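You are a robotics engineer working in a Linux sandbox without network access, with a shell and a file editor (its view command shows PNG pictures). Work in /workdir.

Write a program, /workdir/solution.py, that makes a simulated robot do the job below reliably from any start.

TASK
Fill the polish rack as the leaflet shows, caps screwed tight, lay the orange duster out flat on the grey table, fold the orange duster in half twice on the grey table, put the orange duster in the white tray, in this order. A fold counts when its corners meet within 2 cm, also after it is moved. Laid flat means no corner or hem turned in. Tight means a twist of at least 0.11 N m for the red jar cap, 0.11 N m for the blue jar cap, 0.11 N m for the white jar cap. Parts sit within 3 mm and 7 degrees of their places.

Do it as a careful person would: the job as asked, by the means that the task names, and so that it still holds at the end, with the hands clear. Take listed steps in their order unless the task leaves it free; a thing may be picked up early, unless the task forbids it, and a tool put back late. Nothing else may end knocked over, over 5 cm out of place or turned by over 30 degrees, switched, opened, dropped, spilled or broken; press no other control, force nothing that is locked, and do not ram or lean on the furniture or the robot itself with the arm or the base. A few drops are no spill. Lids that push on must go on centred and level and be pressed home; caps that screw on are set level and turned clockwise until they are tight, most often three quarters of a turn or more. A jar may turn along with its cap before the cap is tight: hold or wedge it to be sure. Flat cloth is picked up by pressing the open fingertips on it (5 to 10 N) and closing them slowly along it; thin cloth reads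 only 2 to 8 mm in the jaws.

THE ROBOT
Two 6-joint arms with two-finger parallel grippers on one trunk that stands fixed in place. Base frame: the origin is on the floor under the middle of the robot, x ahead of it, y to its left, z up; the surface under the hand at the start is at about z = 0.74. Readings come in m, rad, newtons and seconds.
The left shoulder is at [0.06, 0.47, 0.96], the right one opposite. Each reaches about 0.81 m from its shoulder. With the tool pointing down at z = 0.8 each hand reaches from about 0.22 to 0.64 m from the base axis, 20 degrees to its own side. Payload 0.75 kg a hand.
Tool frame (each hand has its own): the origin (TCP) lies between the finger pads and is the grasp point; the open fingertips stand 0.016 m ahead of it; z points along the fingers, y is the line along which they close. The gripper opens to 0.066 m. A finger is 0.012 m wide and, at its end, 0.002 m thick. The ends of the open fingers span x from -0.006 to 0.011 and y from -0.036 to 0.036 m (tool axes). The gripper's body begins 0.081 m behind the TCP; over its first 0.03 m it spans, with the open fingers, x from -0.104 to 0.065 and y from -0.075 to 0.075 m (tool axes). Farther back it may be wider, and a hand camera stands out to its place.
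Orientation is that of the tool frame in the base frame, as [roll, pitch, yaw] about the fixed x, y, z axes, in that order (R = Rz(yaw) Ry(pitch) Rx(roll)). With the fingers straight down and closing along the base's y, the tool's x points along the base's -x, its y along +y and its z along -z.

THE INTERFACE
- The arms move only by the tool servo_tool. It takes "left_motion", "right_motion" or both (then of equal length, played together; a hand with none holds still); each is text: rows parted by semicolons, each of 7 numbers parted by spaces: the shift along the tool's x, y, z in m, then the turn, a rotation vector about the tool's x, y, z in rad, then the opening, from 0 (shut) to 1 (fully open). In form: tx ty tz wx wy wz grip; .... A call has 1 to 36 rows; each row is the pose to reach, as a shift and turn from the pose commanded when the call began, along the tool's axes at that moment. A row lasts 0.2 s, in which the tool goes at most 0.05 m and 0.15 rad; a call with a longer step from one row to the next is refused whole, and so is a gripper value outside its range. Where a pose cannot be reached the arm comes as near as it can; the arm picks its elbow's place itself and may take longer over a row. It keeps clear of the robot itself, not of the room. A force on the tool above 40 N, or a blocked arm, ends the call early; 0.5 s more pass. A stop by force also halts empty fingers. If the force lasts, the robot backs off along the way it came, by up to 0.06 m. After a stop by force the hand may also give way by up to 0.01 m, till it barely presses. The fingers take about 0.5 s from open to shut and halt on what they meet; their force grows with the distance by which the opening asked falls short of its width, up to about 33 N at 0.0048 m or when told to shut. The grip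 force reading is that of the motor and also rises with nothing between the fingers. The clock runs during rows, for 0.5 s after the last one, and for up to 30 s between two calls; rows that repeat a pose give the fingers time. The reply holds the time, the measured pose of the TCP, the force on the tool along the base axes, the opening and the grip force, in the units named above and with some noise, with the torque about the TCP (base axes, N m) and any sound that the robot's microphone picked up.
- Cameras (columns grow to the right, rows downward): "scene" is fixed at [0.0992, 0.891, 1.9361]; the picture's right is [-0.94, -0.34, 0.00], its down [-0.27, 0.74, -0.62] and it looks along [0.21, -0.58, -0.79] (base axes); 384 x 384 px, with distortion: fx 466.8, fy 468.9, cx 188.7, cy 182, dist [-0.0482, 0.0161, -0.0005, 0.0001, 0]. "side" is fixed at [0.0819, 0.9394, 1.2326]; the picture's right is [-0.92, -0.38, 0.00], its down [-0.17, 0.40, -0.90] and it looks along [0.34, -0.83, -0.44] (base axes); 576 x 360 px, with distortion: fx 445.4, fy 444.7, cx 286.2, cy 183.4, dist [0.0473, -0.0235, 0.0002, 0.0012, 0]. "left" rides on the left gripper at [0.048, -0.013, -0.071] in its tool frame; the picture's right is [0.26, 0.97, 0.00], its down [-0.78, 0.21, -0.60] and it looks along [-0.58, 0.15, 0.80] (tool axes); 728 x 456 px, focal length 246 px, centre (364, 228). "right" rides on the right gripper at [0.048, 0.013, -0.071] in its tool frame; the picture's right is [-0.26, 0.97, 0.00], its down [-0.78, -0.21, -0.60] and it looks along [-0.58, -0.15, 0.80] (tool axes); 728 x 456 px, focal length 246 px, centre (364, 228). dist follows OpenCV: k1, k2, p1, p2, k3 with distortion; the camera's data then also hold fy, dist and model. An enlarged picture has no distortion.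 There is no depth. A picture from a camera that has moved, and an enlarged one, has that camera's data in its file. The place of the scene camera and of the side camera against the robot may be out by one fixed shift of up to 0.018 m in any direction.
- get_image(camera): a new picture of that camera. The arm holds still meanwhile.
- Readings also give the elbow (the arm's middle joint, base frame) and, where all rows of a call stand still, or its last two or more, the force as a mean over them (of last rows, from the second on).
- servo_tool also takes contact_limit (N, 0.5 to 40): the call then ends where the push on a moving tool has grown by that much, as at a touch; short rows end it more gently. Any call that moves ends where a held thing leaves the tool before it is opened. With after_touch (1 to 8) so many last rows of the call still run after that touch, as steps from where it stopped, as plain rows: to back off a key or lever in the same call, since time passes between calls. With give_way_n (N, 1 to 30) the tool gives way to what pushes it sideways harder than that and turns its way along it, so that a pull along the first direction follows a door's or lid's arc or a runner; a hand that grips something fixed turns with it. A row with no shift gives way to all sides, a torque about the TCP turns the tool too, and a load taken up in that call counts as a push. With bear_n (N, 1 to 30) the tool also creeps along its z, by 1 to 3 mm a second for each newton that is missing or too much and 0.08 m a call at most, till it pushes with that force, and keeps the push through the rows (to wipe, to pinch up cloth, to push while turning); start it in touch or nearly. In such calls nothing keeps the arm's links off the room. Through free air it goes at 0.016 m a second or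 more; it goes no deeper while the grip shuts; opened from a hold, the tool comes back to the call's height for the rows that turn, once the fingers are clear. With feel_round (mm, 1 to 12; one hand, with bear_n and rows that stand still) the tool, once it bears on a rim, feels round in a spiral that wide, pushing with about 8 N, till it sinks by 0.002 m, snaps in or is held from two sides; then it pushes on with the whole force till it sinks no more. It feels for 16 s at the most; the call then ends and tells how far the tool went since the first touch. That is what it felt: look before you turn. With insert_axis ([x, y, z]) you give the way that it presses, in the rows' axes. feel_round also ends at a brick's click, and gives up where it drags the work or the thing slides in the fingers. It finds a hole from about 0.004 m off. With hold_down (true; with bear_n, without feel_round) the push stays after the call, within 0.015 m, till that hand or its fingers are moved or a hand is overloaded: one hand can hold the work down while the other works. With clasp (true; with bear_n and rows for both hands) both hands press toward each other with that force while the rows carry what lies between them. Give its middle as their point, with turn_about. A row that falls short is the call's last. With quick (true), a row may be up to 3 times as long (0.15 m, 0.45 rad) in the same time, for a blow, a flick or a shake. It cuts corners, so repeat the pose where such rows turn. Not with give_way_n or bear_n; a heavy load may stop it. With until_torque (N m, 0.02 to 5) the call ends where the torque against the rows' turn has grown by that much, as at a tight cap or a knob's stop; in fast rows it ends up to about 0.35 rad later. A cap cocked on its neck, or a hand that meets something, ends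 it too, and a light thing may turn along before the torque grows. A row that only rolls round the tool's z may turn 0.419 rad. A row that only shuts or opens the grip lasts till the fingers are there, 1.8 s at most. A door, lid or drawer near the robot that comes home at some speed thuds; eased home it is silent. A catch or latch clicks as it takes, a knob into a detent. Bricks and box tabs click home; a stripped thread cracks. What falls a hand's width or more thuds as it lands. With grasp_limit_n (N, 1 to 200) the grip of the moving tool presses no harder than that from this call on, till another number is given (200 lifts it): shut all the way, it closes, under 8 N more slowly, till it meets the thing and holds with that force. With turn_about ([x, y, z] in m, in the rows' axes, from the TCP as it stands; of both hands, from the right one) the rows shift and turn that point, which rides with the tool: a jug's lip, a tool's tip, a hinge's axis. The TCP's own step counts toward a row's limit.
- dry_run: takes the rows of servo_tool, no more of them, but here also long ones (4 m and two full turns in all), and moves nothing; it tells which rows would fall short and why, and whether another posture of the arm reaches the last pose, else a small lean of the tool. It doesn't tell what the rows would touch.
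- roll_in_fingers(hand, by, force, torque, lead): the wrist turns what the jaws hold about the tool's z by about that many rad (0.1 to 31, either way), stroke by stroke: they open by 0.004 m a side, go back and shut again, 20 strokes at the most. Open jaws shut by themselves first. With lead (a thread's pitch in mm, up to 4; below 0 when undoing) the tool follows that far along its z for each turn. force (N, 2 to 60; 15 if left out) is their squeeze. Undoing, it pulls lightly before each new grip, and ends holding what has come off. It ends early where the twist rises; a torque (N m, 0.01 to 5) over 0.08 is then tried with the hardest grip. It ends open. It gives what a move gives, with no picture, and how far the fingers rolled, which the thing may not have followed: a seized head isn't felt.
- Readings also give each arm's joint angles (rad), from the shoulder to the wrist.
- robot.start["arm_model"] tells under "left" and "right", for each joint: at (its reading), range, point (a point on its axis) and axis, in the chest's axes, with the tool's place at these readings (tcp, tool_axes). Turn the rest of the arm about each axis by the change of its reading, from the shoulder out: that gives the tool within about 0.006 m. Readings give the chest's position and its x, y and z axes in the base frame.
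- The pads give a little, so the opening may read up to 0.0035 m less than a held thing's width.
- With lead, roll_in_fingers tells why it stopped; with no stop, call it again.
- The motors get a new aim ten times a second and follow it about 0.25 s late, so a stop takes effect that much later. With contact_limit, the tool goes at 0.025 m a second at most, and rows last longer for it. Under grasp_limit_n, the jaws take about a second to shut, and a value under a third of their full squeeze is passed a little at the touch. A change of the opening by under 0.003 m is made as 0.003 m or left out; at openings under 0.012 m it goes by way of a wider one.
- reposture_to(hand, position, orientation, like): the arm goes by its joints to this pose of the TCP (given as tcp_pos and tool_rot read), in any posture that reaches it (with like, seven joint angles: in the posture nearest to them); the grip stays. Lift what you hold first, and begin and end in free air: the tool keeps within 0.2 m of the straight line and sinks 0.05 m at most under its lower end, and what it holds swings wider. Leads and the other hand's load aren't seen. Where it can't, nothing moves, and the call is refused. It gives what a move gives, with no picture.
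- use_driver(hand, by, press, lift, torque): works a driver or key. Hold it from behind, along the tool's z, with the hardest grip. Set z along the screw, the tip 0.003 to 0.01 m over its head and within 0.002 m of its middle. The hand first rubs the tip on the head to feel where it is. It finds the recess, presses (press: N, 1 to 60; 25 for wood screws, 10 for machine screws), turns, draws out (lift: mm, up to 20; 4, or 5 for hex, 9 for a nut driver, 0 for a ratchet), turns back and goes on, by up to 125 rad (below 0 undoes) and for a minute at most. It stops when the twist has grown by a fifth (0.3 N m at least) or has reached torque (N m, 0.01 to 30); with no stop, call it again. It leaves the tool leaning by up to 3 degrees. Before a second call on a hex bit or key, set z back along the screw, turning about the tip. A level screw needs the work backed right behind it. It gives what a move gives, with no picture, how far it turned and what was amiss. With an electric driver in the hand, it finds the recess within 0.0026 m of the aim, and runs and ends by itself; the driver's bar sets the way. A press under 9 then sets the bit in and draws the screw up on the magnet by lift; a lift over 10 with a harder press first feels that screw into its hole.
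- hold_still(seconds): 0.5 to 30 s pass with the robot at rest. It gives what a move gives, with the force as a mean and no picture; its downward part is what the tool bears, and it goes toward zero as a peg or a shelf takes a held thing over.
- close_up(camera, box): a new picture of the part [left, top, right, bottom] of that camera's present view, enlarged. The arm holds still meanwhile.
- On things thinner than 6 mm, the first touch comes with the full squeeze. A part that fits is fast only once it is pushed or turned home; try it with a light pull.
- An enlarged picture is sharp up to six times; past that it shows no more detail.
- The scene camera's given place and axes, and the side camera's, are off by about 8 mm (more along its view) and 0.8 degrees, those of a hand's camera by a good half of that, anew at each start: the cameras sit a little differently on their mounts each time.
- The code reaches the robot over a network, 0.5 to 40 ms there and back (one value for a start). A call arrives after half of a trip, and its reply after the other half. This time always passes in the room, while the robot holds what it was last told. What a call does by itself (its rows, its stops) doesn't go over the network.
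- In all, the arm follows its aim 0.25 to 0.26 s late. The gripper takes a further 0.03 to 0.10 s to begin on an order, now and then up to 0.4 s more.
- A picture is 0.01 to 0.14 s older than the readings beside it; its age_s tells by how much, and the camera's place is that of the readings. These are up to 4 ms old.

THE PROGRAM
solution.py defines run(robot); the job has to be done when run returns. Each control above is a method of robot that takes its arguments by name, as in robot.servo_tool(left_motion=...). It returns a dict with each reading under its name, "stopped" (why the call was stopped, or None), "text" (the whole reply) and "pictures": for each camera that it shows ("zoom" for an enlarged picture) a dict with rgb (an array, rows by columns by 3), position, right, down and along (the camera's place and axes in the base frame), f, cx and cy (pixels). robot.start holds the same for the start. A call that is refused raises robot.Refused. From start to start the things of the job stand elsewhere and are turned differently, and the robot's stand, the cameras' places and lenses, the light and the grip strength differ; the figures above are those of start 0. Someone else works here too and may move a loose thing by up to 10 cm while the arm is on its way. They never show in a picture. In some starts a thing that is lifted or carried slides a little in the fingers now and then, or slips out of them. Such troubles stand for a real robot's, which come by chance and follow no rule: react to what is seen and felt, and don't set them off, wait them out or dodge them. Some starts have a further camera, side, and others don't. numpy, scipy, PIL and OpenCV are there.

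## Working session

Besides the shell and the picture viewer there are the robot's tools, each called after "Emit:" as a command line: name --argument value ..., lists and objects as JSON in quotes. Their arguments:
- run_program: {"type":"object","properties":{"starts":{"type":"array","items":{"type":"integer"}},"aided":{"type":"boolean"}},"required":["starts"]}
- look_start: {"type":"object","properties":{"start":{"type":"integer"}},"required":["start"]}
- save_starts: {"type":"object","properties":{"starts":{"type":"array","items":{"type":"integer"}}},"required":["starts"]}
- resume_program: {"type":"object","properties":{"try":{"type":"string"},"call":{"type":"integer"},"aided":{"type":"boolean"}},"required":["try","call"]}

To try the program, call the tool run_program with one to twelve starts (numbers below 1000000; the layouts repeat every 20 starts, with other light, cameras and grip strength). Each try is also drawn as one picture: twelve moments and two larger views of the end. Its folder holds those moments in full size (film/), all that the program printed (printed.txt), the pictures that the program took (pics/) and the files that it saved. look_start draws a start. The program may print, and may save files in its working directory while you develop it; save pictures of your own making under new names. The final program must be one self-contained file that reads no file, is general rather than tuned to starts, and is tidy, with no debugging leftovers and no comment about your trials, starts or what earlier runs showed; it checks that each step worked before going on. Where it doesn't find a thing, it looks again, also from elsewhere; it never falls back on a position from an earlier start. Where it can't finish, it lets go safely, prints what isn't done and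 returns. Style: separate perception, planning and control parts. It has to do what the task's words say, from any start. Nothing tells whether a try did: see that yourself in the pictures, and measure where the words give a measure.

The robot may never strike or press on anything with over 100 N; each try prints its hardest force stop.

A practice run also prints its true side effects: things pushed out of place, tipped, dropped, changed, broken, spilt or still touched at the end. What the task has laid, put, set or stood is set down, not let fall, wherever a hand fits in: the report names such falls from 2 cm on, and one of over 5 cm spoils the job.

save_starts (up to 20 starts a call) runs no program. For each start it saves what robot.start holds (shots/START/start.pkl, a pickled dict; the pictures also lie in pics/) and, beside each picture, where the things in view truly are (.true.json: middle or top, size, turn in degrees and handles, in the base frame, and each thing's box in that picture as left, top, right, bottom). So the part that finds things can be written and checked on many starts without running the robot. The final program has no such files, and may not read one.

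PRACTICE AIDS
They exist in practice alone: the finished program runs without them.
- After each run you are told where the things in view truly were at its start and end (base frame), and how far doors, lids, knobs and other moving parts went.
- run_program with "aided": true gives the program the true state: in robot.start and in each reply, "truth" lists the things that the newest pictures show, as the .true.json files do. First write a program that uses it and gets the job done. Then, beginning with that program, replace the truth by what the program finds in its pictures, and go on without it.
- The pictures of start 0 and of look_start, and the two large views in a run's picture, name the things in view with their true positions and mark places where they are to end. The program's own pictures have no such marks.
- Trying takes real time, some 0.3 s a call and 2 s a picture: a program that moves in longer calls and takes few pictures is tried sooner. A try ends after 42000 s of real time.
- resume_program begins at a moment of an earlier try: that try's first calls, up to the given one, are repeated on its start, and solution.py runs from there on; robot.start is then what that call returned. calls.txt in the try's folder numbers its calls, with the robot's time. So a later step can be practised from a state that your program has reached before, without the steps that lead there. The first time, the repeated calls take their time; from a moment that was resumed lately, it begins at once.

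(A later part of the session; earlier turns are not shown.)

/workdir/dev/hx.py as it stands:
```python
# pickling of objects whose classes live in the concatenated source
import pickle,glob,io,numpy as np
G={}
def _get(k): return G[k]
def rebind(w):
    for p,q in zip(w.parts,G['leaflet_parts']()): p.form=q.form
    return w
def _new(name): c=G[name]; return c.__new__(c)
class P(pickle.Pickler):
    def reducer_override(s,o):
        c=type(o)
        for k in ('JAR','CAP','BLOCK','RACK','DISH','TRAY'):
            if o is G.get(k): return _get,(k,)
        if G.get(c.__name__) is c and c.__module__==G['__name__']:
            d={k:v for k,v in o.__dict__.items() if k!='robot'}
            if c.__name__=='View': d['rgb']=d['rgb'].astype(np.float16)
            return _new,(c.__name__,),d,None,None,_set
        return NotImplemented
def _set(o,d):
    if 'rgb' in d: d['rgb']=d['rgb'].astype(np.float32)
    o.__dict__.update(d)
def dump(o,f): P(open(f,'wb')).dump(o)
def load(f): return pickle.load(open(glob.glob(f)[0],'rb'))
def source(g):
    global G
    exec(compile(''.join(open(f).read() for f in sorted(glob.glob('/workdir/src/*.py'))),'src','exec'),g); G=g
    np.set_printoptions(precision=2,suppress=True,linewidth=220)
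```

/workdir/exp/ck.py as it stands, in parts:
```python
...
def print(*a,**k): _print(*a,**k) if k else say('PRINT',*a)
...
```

```bash
cd /workdir && cat exp/j2.py exp/j1.py exp/lg.py exp/a2.py exp/ck.py; cat dev/dry.py; cat dev/harness.py; cat build.py
```

```text
TH,LIN,UZ,DEP,ENDL,SPINE,HIGH,OFF=.75,.025,.014,.003,.75,1,1,0
exec(open('/workdir/exp/lg.py').read())
def peek(w,tag):
    snap(w.body,'scene',tip_of(w.right.tool)+.04*w.trail,.12); say(tag,offs(),float(mm(w.right.opening)),'F',w.right.force)
def scoop(w,stack):
    arm,t=w.right,w.trail; crease=at_height(stack.edge(stack.centre-SIDE/4*t+OFF*np.cross(Z,t),t),TABLE); c,s=np.cos(TH),np.sin(TH)
    def tip(reach,gap,z=0): return crease+(reach+gap/2*c)*t+(z+gap/2*s)*Z
    W=.056; frame=cheapest({arm:pinch_stances(arm,tip(-.008,W)+W/2*t,t,0,W,w.boxes(),0,(TH,))})[0][arm]; say(describe(frame))
    w.hover({arm:frame},.05,W); w.body.move({arm:shifted(frame,.012*Z)},speed=.08,rest=1); w.body.line_up(arm,FINGERTIP*Z,tip_of(frame),-Z,.0015)
    low=shifted(frame,-DEP*Z); w.body.move({arm:low},speed=.04,rest=1,pressing=True); say('low',I(tip_of(arm.tool)-tip_of(frame)))
    g=UZ/s; steps=[(tip(r,gap)-tip(-.008,W),gap) for r,gap in zip(np.linspace(-.008,LIN,8)[1:],np.linspace(W,g,8)[1:])]
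    steps+=[(steps[-1][0]+(g-.009)/2*(c*t+s*Z),0)]*3
    rows=[[*(low[:3,:3].T@d),0,0,0,gap/FULL_OPENING] for d,gap in steps]
    w.body.servo({arm:rows[:7]+rows[6:7]},grasp_limit_n=FULL_FORCE)
    d=np.array(rows[-1])-np.array(rows[6]); w.body.servo({arm:[[*d[:6],0]]*3}); peek(w,'pinched')
def tow(w,stack):
    arm,tray=w.right,w.bench.tray; scoop(w,stack)
    tip,yaw=at_height(tip_of(arm.tool),TABLE),yaw_of(arm.tool); ahead=heading(wrap(bearing(tray[:3,0]),np.pi/2)); back=np.cross(Z,ahead)
    lane,turn=at_height(tray[:3,3]-(.01+OFF)*ahead,TABLE),wrap(bearing(back)-bearing(w.trail))
    steps=[(.107,TOW_H),(.05,TOW_H),(0.,TOW_H-.008),(-.04,.035),(-.06,.022)]
    if HIGH: steps=[(.14,.08),(.09,.085),(.05,.085),(.015,.075),(-.02,.055),(-.055,.024)]
    way=[(lane+y*back+z*Z,yaw+turn,(min(TH,.75) if y>-.03 else ENDL)*back) for y,z in steps if y<(tip-lane)@back]
    w.glide({arm:[(tip+.04*Z,yaw,TH*w.trail)]},speed=.08)
    for p in way: w.glide({arm:[p]},speed=.06); peek(w,'at%d'%(1000*(p[0]-lane)@back)); say(D.truth['white tray']['centre'])
    w.body.move({arm:shifted(arm.tool,.01*Z)},speed=.02,grip=.04/FULL_OPENING,rest=2); w.withdraw({arm:-back}); peek(w,'opened')
def main(robot):
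    w=restore(robot,'101_start432','staged229'); D.stage='tow'; D.order=w.order; stack=w.sp
    if SPINE==2 or TH>.76:
        p=np.array([.54,-.07,TABLE]); w.shove(stack,-np.pi/2*(SPINE==2),p); stack=w.survey_stack(p); say(offs())
    tow(w,stack)
exec(open('/workdir/exp/lg.py').read())
def peek(w,tag):
    snap(w.body,'scene',C4().mean(0),.13); say(tag,offs(),float(mm(w.right.opening)))
def jog(w,stack,da,db):
    arm,tray=w.right,w.bench.tray; t=w.trail; o=np.cross(Z,t)
    T=heading(bearing(t)+wrap(bearing(tray[:3,0])-bearing(t),np.pi/2)); O=np.cross(Z,T)
    c1=np.median([stack.edge(stack.centre-.067*t+k*o,t)@t for k in (-.02,0,.02,.04)]); c2=np.median([stack.edge(stack.centre-.067*o+k*t,o)@o for k in (-.02,0,.02,.04)])
    start=(c1+.09)*t+(c2+.09)*o+(TABLE+.015)*Z
    end=at_height(tray[:3,3]+(.1035-da+.09)*T+(.1035-db+.09)*O,TABLE+.015); turn=wrap(bearing(T)-bearing(t)); yaw=bearing(t+o); yaw+=np.pi*(abs(wrap(yaw-arm.bearing_to(end)))>np.pi/2)
    say('jog',I(end-start),round(dg(turn)),'ext',I((stack.outline@t).max()-c1),I((stack.outline@o).max()-c2))
    way=[(start+s*(end-start),yaw+min(1,2*s)*turn,UPRIGHT) for s in np.linspace(0,1,5)]
    goals=cheapest({arm:stances(arm,*way[0],[],1)})[0]
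    w.hover(goals,.05,.03); w.body.move({arm:shifted(goals[arm],.013*Z)},speed=.08,rest=1); w.body.move(goals,speed=.03,rest=1,pressing=True)
    w.body.follow({arm:[stances(arm,*p,[],1)[0][1] for p in way[1:]]},speed=.04,pressing=True,rest=1); say('miss',I(tip_of(arm.tool)-end)); peek(w,'pressed')
    w.body.move({arm:shifted(arm.tool,.08*Z)},speed=.06)
    before=w.bench.tray; w.bench.tray=w.bench.locate(TRAY,tray[:3,3]); say('tray moved',I((w.bench.tray-before)[:2,3]))
    return w.survey(along_outline(rectangle(*tray[:2,3],.2,.2,TABLE),.04)[0],TABLE+.016)
def main(robot):
    w=restore(robot,'094_start432','f2'); D.stage='f2'; D.order=getattr(w,'order',None) or np.argsort(C4()[:,2])
    w.trail=X; stack=w.survey_stack(C4().mean(0)-[.06,.06,0])
    p=DusterWork.pinch; ch=DusterWork.check_hold; op=DusterWork.open_on_table
    DusterWork.pinch=lambda w,*a:(peek(w,'before'),p(w,*a),peek(w,'pinched'))
    DusterWork.open_on_table=lambda w,*a:(peek(w,'laid'),op(w,*a),peek(w,'opened'))
    try: w.put_away(stack)
    except Setback as e: say(e)
    w.order=D.order; checkpoint('in',w)
    stack=w.survey(along_outline(rectangle(*w.bench.tray[:2,3],.2,.2,TABLE),.04)[0],TABLE+.016)
    for d in (.13,.122,.114):
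        w.trail=stack.axis(w.trail); stack=jog(w,stack,d,d)
# compact logging of the whole job
exec(open('/workdir/exp/ck.py').read())
DusterWork.check_hold=_ch
for kv in globals().get('P','').split(','):
    if kv: globals()[kv.split('=')[0]]=float(kv.split('=')[1])
D.order=None; D.stage='spread'
def has_truth(): return 'orange duster' in D.truth
def label():
    C=C4(); o=np.argsort(-C[:,1]); L=sorted(o[:2],key=lambda i:C[i,2]); R=sorted(o[2:],key=lambda i:C[i,2]); return [L[0],L[1],R[1],R[0]]
def offs():
    C=C4()[D.order]; d=C-C[0]; t=D.truth['orange duster']; r=unit((C.mean(0)-t['centre'])*[1,1,0]); out=rot(np.pi/4*Z)@r; side=rot(-np.pi/4*Z)@r
    return 'out',I(d@out)[1:],'side',I(d@side)[1:],'z',I(d[1:,2]),'MAX',I(norm((C[:,None]-C)[...,:2]).max())
_survey=DusterWork.survey
def _sv(sp,w,*a,**k):
    hx.dump((D.views,C4() if has_truth() else None,w,D.stage,D.order,a),'v/%04ds.spr'%D.n); c=sp.centre; h={'spread':.2,'f1':.16}.get(D.stage,.11)
    chart_png(D.views,sp,c[:2]-h,c[:2]+h,sp.outline[0,2]); r=(D.stage,'a%.3f'%(sp.area/SIDE**2),spans(sp))
    if not has_truth(): return r
    if D.stage=='spread': return r[:2]+(spans(sp)[:4],'z',I(ordered(C4())[:,2]-.743))
    if D.stage=='f1': D.order=label(); C=C4()[D.order]; return r+('L',I(C[1]-C[0]),'R',I(C[2]-C[3]))
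    return r+offs()
def _pl(r,*a): return ''
def stage(name,tag,ck=None):
    f=getattr(DusterWork,name)
    def g(w,*a):
        D.stage=tag
        if ck: w.sp=a[0] if a and isinstance(a[0],Spread) else None; w.order=D.order; checkpoint('%s%d'%(ck,D.n),w)
        return f(w,*a)
    setattr(DusterWork,name,g)
_say=say
def say(*a):
    if not (a[0] in('plan_hem_pinch','fold_once','checkpoint') or a[-1] is None): _say(*a)
stage('spread_out','spread','sp'); stage('fold_once','f1','flat'); stage('fold_twice','f2','strip'); stage('put_away','shove','stack'); stage('tow','tow','staged')
watch('pinch',lambda r,w,G,*a:[float(mm(x.opening)) for x in G],DusterWork)
watch('slide',lambda r,w,p,f,g:(p.name,I((g-f)[:2,3]),'miss',I((r-g)[:2,3])),DusterWork)
watch('far_left_corner',lambda r,w,e:(I(r[0]-e)[:2],round(dg(bearing(r[1]))),float(mm(w.right.opening))),DusterWork)
watch('make_room',lambda r,w:(I([w.edge,w.mat[1,3]-.145]),'front',I(w.front[:2]),'dish',fl(w.homes[0]),'tray',fl(w.homes[1])),DusterWork)
_oot=DusterWork.open_on_table
def _o(w,aw):
    if D.stage in('f2','tow'): say('end',[(describe(a.tool),I(tip_of(a.tool)[2]-TABLE),float(mm(a.opening))) for a in aw])
    _oot(w,aw)
DusterWork.open_on_table=_o
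def seat_line(w,p):
    if not D.truth: return None
    if p.form is not CAP: e=seat_error(p); return p.name[:6],e[0],round(wrap(e[1],90)),e[2]
    t=D.truth[p.name.replace('cap','jar cap')]; j=D.truth[p.pocket+' compound jar']; return p.name[:5],mm(np.subtract(t['centre'],j['centre'])),t['tilt']
_put=RackWork.put_in
def _pi(w,p):
    checkpoint('part%d'%D.n,w); _put(w,p); D.seats=getattr(D,'seats',[])+[seat_line(w,p)]
    if p is w.parts[-1]: say('SEATS',D.seats)
RackWork.put_in=_pi

class Cap(BaseException): pass
_cl=Body.call
def _capped(s,control,**kw):
    if time.time()-D.t0>60*globals().get('MINUTES',100) and D.stage=='spread': raise Cap()
    return _cl(s,control,**kw)
Body.call=_capped
_ss=DusterWork.survey_stack
def _ss2(w,place,z=TABLE):
    try: return _ss(w,place,z)
    finally:
        if globals().get('ZOOM') and D.stage in('f2','tow'):
            sp=Spread(D.views,z+.012); v=sp.centre+.045*(w.trail*-1*0+0); C=C4().mean(0); T=D.truth['orange duster']['centre']; q=sp.centre+(C-T)*[.7,.7,0]
            with contextlib.suppress(Setback):
                P=q+rectangle(0,0,.08,.08,0); w.body.move({w.right:vantage(w.right,P),w.left:parking(w.left)},grip=1,rest=1); hx.dump(([w.body.look(w.right,P,.01)],C4(),w,D.stage,D.order,sp.centre,T),'v/%04dz.zpr'%D.n)
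DusterWork.survey_stack=_ss2
# full job, then the cloth sequence again and again until the time cap
exec(open('/workdir/exp/lg.py').read())
def again(w):
    for attempt in range(20):
        spread=w.spread_out(attempt>0)
        try: w.put_away(w.fold_twice(w.fold_once(spread))); say('DONE',offs())
        except Setback as e: say('FAIL',D.stage,e); w.let_go()
DusterWork.fold_and_put_away=again
DusterWork.put_back=lambda w:None
DusterWork.let_go_=DusterWork.let_go
def main(robot):
    begin(robot)
    try: job(robot)
    except Cap: say('cap')
def start_no():
    import re; return int(re.search(r'start(\d+)',os.getcwd()).group(1))
_print=print
def print(*a,**k): _print(*a,**k) if k else say('PRINT',*a)
def I(x): return np.round(np.asarray(x)*1000).astype(int).tolist()
def fl(F): return '%s y%.0f'%(mm(F[:2,3]),dg(bearing(F[:3,0])))
def describe(T): return 'y%.0f l%.0f>%.0f'%(dg(yaw_of(T)),dg(norm(lean_of(T))),dg(bearing(T[:3,2])))
def C4(): return np.array(D.truth['orange duster']['own_corners'])
def spans(sp):
    a,b,c,d=sp.corners(); return I(norm([a-c,b-d,a-b,c-d,a-d,b-c]))
def ordered(C): c=C.mean(0); return C[[np.argmax((C-c)@d) for d in ([1,1,0],[1,-1,0],[-1,1,0],[-1,-1,0])]]
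_Spread=Spread.__init__
def _init(s,views,*a,**k): _Spread(s,views,*a,**k); D.views=views
Spread.__init__=_init
def _sv(sp,w,*a,**k):
    hx.dump((D.views,C4(),w),'v/%04ds.spr'%D.n); chart_png(D.views,sp,(w.front[0]-.07,w.front[1]-.22),(w.front[0]+.37,w.front[1]+.22)); c=sp.corners()
    return 'v%d a%.2f'%(len(D.views),sp.area/SIDE**2),spans(sp)[:4],'at',I((c[2]+c[3])/2-w.front)[:2],'z',I(ordered(C4())[:,2]-.743),D.truth['orange duster'].get('lies_open')
watch('survey',lambda *a,**k:_sv(*a,**k),DusterWork)
def _pl(r,a,sp,b): return r and ([(I(tip_of(T)[:2]),describe(T)) for T in r[0].values()],I(r[1:]))
watch('plan_hem_pinch',_pl)
_ch=DusterWork.check_hold
def _check(w,arms,*a): say('hold',[(x.side[0],I(tip_of(x.tool)[2]),float(mm(x.opening)),round(x.force[2])) for x in arms]); _ch(w,arms,*a)
DusterWork.check_hold=_check
def pairs1():
    C=C4(); out=[]
    for k in np.argsort(-C[:,1])[[0,3]]:
        o=np.argsort(norm((C-C[k])[:,:2]))[1]; lo,hi=sorted((k,o),key=lambda i:C[i,2]); out.append(I(C[hi]-C[lo]))
    return out
watch('fold_once',lambda r,w,*a,**k:('FOLD1 top-bottom L,R',pairs1()),DusterWork)
def ready(robot):
    begin(robot); b=Bench(Body(robot)); b.prepare_left(); b.prepare_right(); checkpoint('ready',b); return b
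"""offline kinematic dry run of the dev build: python dev/dry.py START"""
import sys,os,types
st=sys.argv[1] if len(sys.argv)>1 else '431'
d='/tmp/dry_start'+st; os.makedirs(d,exist_ok=True); os.chdir(d)
G={'__name__':'sol'}; exec(compile(open('/workdir/solution.py').read(),'solution.py','exec'),G); globals().update({k:v for k,v in G.items() if k[:2]!='__'})
def play(s,routes,grip=None,**k):
    for a,r in routes.items():
        a.joints=r[-1]; a.reported=a.forward(r[-1])
        if grip is not None: a.grip=grip; a.opening=max(.005,grip*FULL_OPENING)
def servo(s,rows,**k):
    for a,t in rows.items(): a.grip=t[-1][6]; a.opening=max(.005,a.grip*FULL_OPENING); a.reported=a.reported@nudge(np.array(t[-1])); a.joints=a.inverse(a.reported)
    return {'stopped':None}
Body.play=play; Body.servo=servo
class Stop(BaseException): pass
def look(*a,**k): raise Stop('look')
Body.look=look
G['snap']=G['chart_png']=lambda *a,**k:None
def fake(w,points=None,z=TABLE):
    c=np.mean(points,0); e=np.ptp(points,axis=0); sp=Spread.__new__(Spread); d=(.14,.14) if abs(e[0]-e[1])<.02 else (.137,.27)
    sp.outline=G['evenly_spaced'](np.vstack([along_outline(rectangle(*c[:2],*d,z),.002)[0]])); sp.centre=at_height(c,z); sp.area=d[0]*d[1]; sp.unseen=np.zeros((0,3)); D.views=[]; return sp
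DusterWork.survey=fake
def flc(w,e): w.body.move({w.left:vantage(w.left,e+rectangle(-0.06,-0.02,0.2,0.14,0),Y)}); sys.stdout.write('gap %.3f\n'%hand_gap(w.left.tool,w.right.tool)); return e,Y
DusterWork.far_left_corner=flc
_slide=DusterWork.slide
def slide(w,p,f,g): D.goal=g; r=_slide(w,p,f,g); D.goal=None; return r
DusterWork.slide=slide; D.goal=None
Bench.locate=lambda b,p,place: D.goal if D.goal is not None else getattr(b,p.name)
Bench.view_of=lambda *a,**k:None
G['say']=lambda *a:a and str(a[0]).startswith(('EXC','y','end','dry','pinch','slide')) and sys.stdout.write(' '.join(map(str,a))+'\n')
G['DRY']=True
G['run'](types.SimpleNamespace(start={},Refused=KeyError)); print('dry run done')
import sys,time,os; sys.path.insert(0,'/workdir/dev')
import hx; hx.G=globals()
np.set_printoptions(precision=1,suppress=True,linewidth=220)
class D: n=0; clock=0; truth={}; t0=time.time(); f=open('out.txt','w'); reply=None; verbose=False; nv=0
def say(*a): print('[%d %.0fs/%.0f]'%(D.n,D.clock,time.time()-D.t0),*a,file=D.f,flush=True)
def mm(x): return np.round(np.asarray(x)*1000,1)
def dg(x): return np.round(np.degrees(x),1)
def diff(A,B): return '%s %s'%(mm(A[:3,3]-B[:3,3]),dg(rotvec(A[:3,:3]@B[:3,:3].T)))
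_call=Body.call
def call(s,control,**kw):
    D.n+=1; r=_call(s,control,**kw); D.clock=r.get('clock',D.clock)
    if 'left_tcp_pos' in r: D.reply=r
    for t in r.get('truth') or []: D.truth[t['name']]=t
    short=[k for k in r if 'short' in k]
    if r.get('stopped') or short or D.verbose: say('  call',control,{k:v for k,v in kw.items() if 'motion' not in k},r.get('stopped'),[(k,r[k]) for k in short])
    return r
Body.call=call
_play=Body.play
def play(s,routes,*a,**k):
    before={arm:(arm.joints.copy(),arm.lag.copy(),D.n) for arm in routes}; r=_play(s,routes,*a,**k)
    with open('moves.txt','a') as f:
        for arm,route in routes.items():
            if not r and not k.get('pressing') and D.n==before[arm][2]+1: print(int(arm.sense),*np.round(np.r_[before[arm][0],before[arm][1],route[-1],arm.joints,arm.lag,k.get('rest',0),len(route)],5),file=f)
    return r
Body.play=play
_look=Body.look
os.makedirs('v',exist_ok=True)
def look(s,*a,**k):
    v=_look(s,*a,**k); v.n=D.n; hx.dump(v,'v/%04d.pkl'%D.n); return v
Body.look=look
def snap(body,cam='scene',at=None,rad=.25):
    """dev picture from a fixed camera"""
    p=D.cams.get(cam) or D.cams['scene']; cam=cam if cam in D.cams else 'scene'
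    if at is None: r=body.call('get_image',camera=cam); im=r['pictures'][cam]['rgb']
    else:
        d=np.array(at)-p['position']; z=d@p['along']; c=np.array([p['f']*(d@p['right'])/z+p['cx'],p['f']*(d@p['down'])/z+p['cy']]); q=p['f']*rad/z; H,W=p['rgb'].shape[:2]
        try: r=body.call('close_up',camera=cam,box=[int(x) for x in (max(0,c[0]-q),max(0,c[1]-q*H/W),min(W,c[0]+q),min(H,c[1]+q*H/W))]); im=r['pictures']['zoom']['rgb']
        except Setback: return
    cv2.imwrite('v/%04d.png'%D.n,im[...,::-1])
def checkpoint(name,obj):
    hx.dump((obj,D.n,D.truth,D.cams),'ck_%s.pkl'%name); say('checkpoint',name,'at call',D.n)
def begin(robot):
    D.cams={k:v for k,v in robot.start['pictures'].items() if k in('scene','side')}
    for t in robot.start.get('truth') or []: D.truth[t['name']]=t
def restore(robot,run,name):
    obj,D.n,D.truth,D.cams=hx.load('/workdir/runs/%s*/ck_%s.pkl'%(run,name)); obj.body.robot=robot
    for a in obj.body.arms: a.friction=getattr(a,'friction',FRICTION); a.reversals=getattr(a,'reversals',np.zeros(6))
    return obj
def watch(name,show,owner=None):
    f=getattr(owner,name) if owner else globals()[name]
    def g(*a,**k):
        try: r=f(*a,**k)
        except Setback as e: say(name,'Setback',e); raise
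        say(name,show(r,*a,**k)); return r
    if owner: setattr(owner,name,g)
    else: globals()[name]=g
def cloth_truth():
    d=D.truth.get('orange duster',{}); return (mm(d.get('own_corners',0)).astype(int).tolist(),'top',d.get('top_z'),'open',d.get('lies_open'))
def chart_png(views,sp=None,lo=(.22,-.3),hi=(.75,.35),z=TABLE+.004,marks=()):
    ch=Chart(lo,hi,z,.001); im=np.zeros(ch.points.shape,np.float32)
    for v in views[::-1]: s=v.sees(ch.points); im[s]=(v.colours(ch.points)/v.white()*170)[s]
    im=np.clip(im,0,255).astype(np.uint8)
    if sp is not None: cv2.polylines(im,[ch.cells(sp.outline).astype(np.int32)],True,(0,255,0))
    for c in D.truth.get('orange duster',{}).get('own_corners',[]): cv2.circle(im,tuple(int(x) for x in ch.cells(c)),3,(0,0,255),-1)
    for c in marks: cv2.circle(im,tuple(int(x) for x in ch.cells(c)),4,(255,0,255),-1)
    cv2.imwrite('v/%04dc.png'%D.n,im.transpose(1,0,2)[::-1,::-1,::-1])
job=run
def run(robot):
    import traceback
    try: main(robot)
    except BaseException as e: say('EXC',repr(e)[:300],[(f.name,f.lineno) for f in traceback.extract_tb(e.__traceback__) if f.name not in('g','run','call','play')][-5:])
def part_truth(name):
    return [t for k,t in D.truth.items() if k.split()[0]==name.split()[0] and ('jar' in k or 'block' in k)][0]
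def seat_error(p):
    t=part_truth(p.name); r=D.truth['beech polish rack']; c=apply(inv(rack_pose(*r['centre'][:2],np.radians(r['yaw']+90))),t['centre'])
    return mm(c-[POCKET_X,POCKETS[p.pocket],RACK_FLOOR+p.form.size[2]/2]),t['yaw']-r['yaw'],t['tilt'],{k:v for k,v in t.items() if k not in('name','box','centre','size','yaw','tilt','foot_top_z')},r['centre'][:2],r['yaw']
#!/usr/bin/env python
# usage: build.py [exp file] [NAME=value ...]   (no exp file: final build)
import sys,glob
src=''.join(open(f).read() for f in sorted(glob.glob('/workdir/src/*.py'))).rstrip('\n')+'\n'
if len(sys.argv)>1:
    src+='\n'+open('/workdir/dev/harness.py').read()+'\n'+''.join('%s=%r\n'%tuple(a.split('=',1)) for a in sys.argv[2:])+open('/workdir/exp/%s.py'%sys.argv[1]).read()
open('/workdir/solution.py','w').write(src)
compile(src,'solution.py','exec')
```

```bash
cd /workdir; cat dev/t40.py; cat l.sh lc.sh
```

```text
import sys,glob,os,re; sys.path.insert(0,'/workdir/dev')
import hx; hx.source(globals())
for d in sorted(glob.glob('/workdir/runs/100_*')+glob.glob('/workdir/runs/095_*')+glob.glob('/workdir/runs/094_*')):
    fs=sorted(glob.glob(d+'/v/*s.spr')); prev=None
    calls=open(d+'/calls.txt').read().splitlines()
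    for f in fs:
        r=hx.load(f); n=int(os.path.basename(f)[:4])
        if r[3]=='f1' and prev is not None and r[1] is not None:
            C=prev[1]; c=C.mean(0); o=np.argsort(np.arctan2(*(C-c)[:,1::-1].T)); nr,fr,fl,nl=C[o]
            u=unit(fr+fl-nr-nl); v=unit(fl+nl-fr-nr); F=r[1]; e=unit(F[o[2]]+F[o[3]]-F[o[0]]-F[o[1]]); a=np.cross(e,Z)
            L=F[o[2]]-F[o[3]]; R=F[o[1]]-F[o[0]]
            print(d[-12:],n,'calls',n-pn,'shear',round(270*(u@v)),'yaw',round(np.degrees(bearing(v))-90),'w far/near',round(1000*norm(fl-fr)),round(1000*norm(nl-nr)),'L',np.round([L@a*1000,L@e*1000,L[2]*1000]),'R',np.round([R@a*1000,R@e*1000,R[2]*1000]))
        prev,pn=r,n
#!/bin/bash
# l.sh RUN [from-pattern]: compact log, optionally from the first line matching a pattern
for f in /workdir/runs/$1*/out.txt; do echo "== $(basename $(dirname $f))"; sed -E 's/array//g; s/np\.float64//g; s/ [0-9]+s\/[0-9]+\]//; s/[(),\x27]//g; s/ +/ /g; s/\[ /[/g; s/^\[//' $f | awk -v p="$2" 'p==""||$0~p{on=1} on'; done
#!/bin/bash
./l.sh $1 ${2:-make_room} | grep -vE 'PRINT Trying' | sed -E 's/survey spread//; s/call servo_tool \{\} stopped//; s/pinch Setback the/X/; s/ hand has no good hold of the duster//; s/; the comm.*//; s/in row [0-9]+ //; s/hand: the held thing left the tool/SLIP/; s/pinch //' | cut -c1-${3:-60} | paste -sd'|' | fold -w 2000
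```

```bash
cd /workdir && cp -r src dev/src_v100 && cat dev/ed.py dev/hx.py && python - <<'E'
import glob,pickle,numpy as np
s=pickle.load(open(sorted(glob.glob('/workdir/shots/*/start.pkl'))[0],'rb'))
print(np.round(s['arm_model']['left']['range'],2)); print([k for k in s])
E
grep -n "follow(\|\.route(\|reaches(" src/*.py | cut -c1-170; grep -n "RACK_OUTLINE\|FULL_FORCE" src/*.py | cut -c1-120 | head
```

```text
def sub(f,a,b):
    f='/workdir/src/'+f+'.py' if '/' not in f else f
    s=open(f).read(); assert s.count(a)==1,(s.count(a),a); open(f,'w').write(s.replace(a,b))
def between(f,a,b,new):
    f='/workdir/src/'+f+'.py' if '/' not in f else f
    s=open(f).read(); i=s.index(a); j=s.index(b,i+1) if b else len(s); open(f,'w').write(s[:i]+new+s[j:])
# pickling of objects whose classes live in the concatenated source
import pickle,glob,io,numpy as np
G={}
def _get(k): return G[k]
def rebind(w):
    for p,q in zip(w.parts,G['leaflet_parts']()): p.form=q.form
    return w
def _new(name): c=G[name]; return c.__new__(c)
class P(pickle.Pickler):
    def reducer_override(s,o):
        c=type(o)
        for k in ('JAR','CAP','BLOCK','RACK','DISH','TRAY'):
            if o is G.get(k): return _get,(k,)
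        if G.get(c.__name__) is c and c.__module__==G['__name__']:
            d={k:v for k,v in o.__dict__.items() if k!='robot'}
            if c.__name__=='View': d['rgb']=d['rgb'].astype(np.float16)
            return _new,(c.__name__,),d,None,None,_set
        return NotImplemented
def _set(o,d):
    if 'rgb' in d: d['rgb']=d['rgb'].astype(np.float32)
    o.__dict__.update(d)
def dump(o,f): P(open(f,'wb')).dump(o)
def load(f): return pickle.load(open(glob.glob(f)[0],'rb'))
def source(g):
    global G
    exec(compile(''.join(open(f).read() for f in sorted(glob.glob('/workdir/src/*.py'))),'src','exec'),g); G=g
    np.set_printoptions(precision=2,suppress=True,linewidth=220)
[[-3.05  3.05]
 [-1.82  1.22]
 [ 0.    0.  ]
 [ 0.03  3.11]
 [-3.05  3.05]
 [-1.83  2.2 ]
 [-3.05  3.05]]
['stopped', 'text', 'clock', 'left_tcp_pos', 'left_tool_rot', 'left_ft_force', 'left_moment', 'left_opening', 'left_grasp_force', 'left_joint angles', 'left_elbow', 'right_tcp_pos', 'right_tool_rot', 'right_ft_force', 'right_moment', 'right_opening', 'right_grasp_force', 'right_joint angles', 'right_elbow', 'chest position', 'chest axes', 'pictures', 'arm_model']
src/b_control.py:72:    def reaches(self, frame, margin=0.05):
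src/b_control.py:194:    def follow(self, paths, speed=0.19, turn_rate=0.6, **options):
src/b_control.py:198:            if not all(arm.reaches(frame, margin=-0.02) for frame in frames):
src/b_control.py:200:            tools = [arm.forward(joints) for joints in [arm.joints, *arm.route(frames, 6 * len(frames))]]
src/b_control.py:205:        return self.play({arm: arm.route(frames, count) for arm, frames in paths.items()}, **options)
src/b_control.py:208:        return self.follow({arm: [frame] for arm, frame in goals.items()}, **options)
src/h_plan.py:39:        if frame[2, 3] > TABLE + 0.11 and frame[0, 3] > 0.2 and arm.reaches(frame):
src/h_plan.py:58:        if angle_between(place - centre, Z) < 1.0 and in_sight(tool, marks).mean() > 0.85 and arm.reaches(tool, 0.1):
src/i_grips.py:53:        if arm.reaches(leaned, 0.01):
src/i_grips.py:60:    if not (arm.reaches(frame, 0.03) and arm.reaches(shifted(frame, 0.05 * Z), -0.02)):
src/i_grips.py:110:        middle = shifted(arm.true_tool(arm.route([goal], 2)[0], arm.errors), swerve * across)
src/i_grips.py:111:        tools = [arm.true_tool(joints, arm.errors) for joints in arm.route([middle, goal], 16)]
src/i_grips.py:117:        if all(arm.reaches(frame, -0.02) for frame in way):
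src/i_hands.py:38:    if not (arm.reaches(frame, 0.08) and arm.solve(frame)[4] > 0.3):
src/i_hands.py:67:            if usable(arm, frame, boxes) and arm.reaches(shifted(frame, 0.06 * Z)):
src/j_job.py:46:            if arm.reaches(tool, 0):
src/k_rack_job.py:121:        if self.body.move({self.arm: way[0]}, speed=0.1) or self.body.follow({self.arm: way[1:]}, speed=0.1):
src/l_cloth_job.py:109:            stopped = self.body.follow(paths, **options)
src/d_rack.py:11:RACK_OUTLINE = rectangle(0, 0, *RACK_SIZE)
src/j_job.py:25:            rack = RACK.spot(self.body.look(arm, apply(guess, RACK_OUTLINE), 0.04), guess)
src/k_rack_job.py:2:FULL_FORCE = 200
src/k_rack_job.py:58:            taken = [apply(self.bench.rack, RACK_OUTLINE)]
src/k_rack_job.py:96:        self.body.set_grip([self.arm], 0, grasp_limit_n=CAP_FORCE if part.form is CAP else FULL_FOR
src/k_rack_job.py:235:                self.body.move({self.arm: vantage(self.arm, apply(self.bench.rack, RACK_OUTLINE), 
src/l_cloth_job.py:139:        if self.body.servo({arm: closing for arm in goals}, grasp_limit_n=FULL_FORCE)["stopped"]:
src/l_cloth_job.py:186:        self.body.set_grip([self.right], 0, 4, grasp_limit_n=FULL_FORCE)
```

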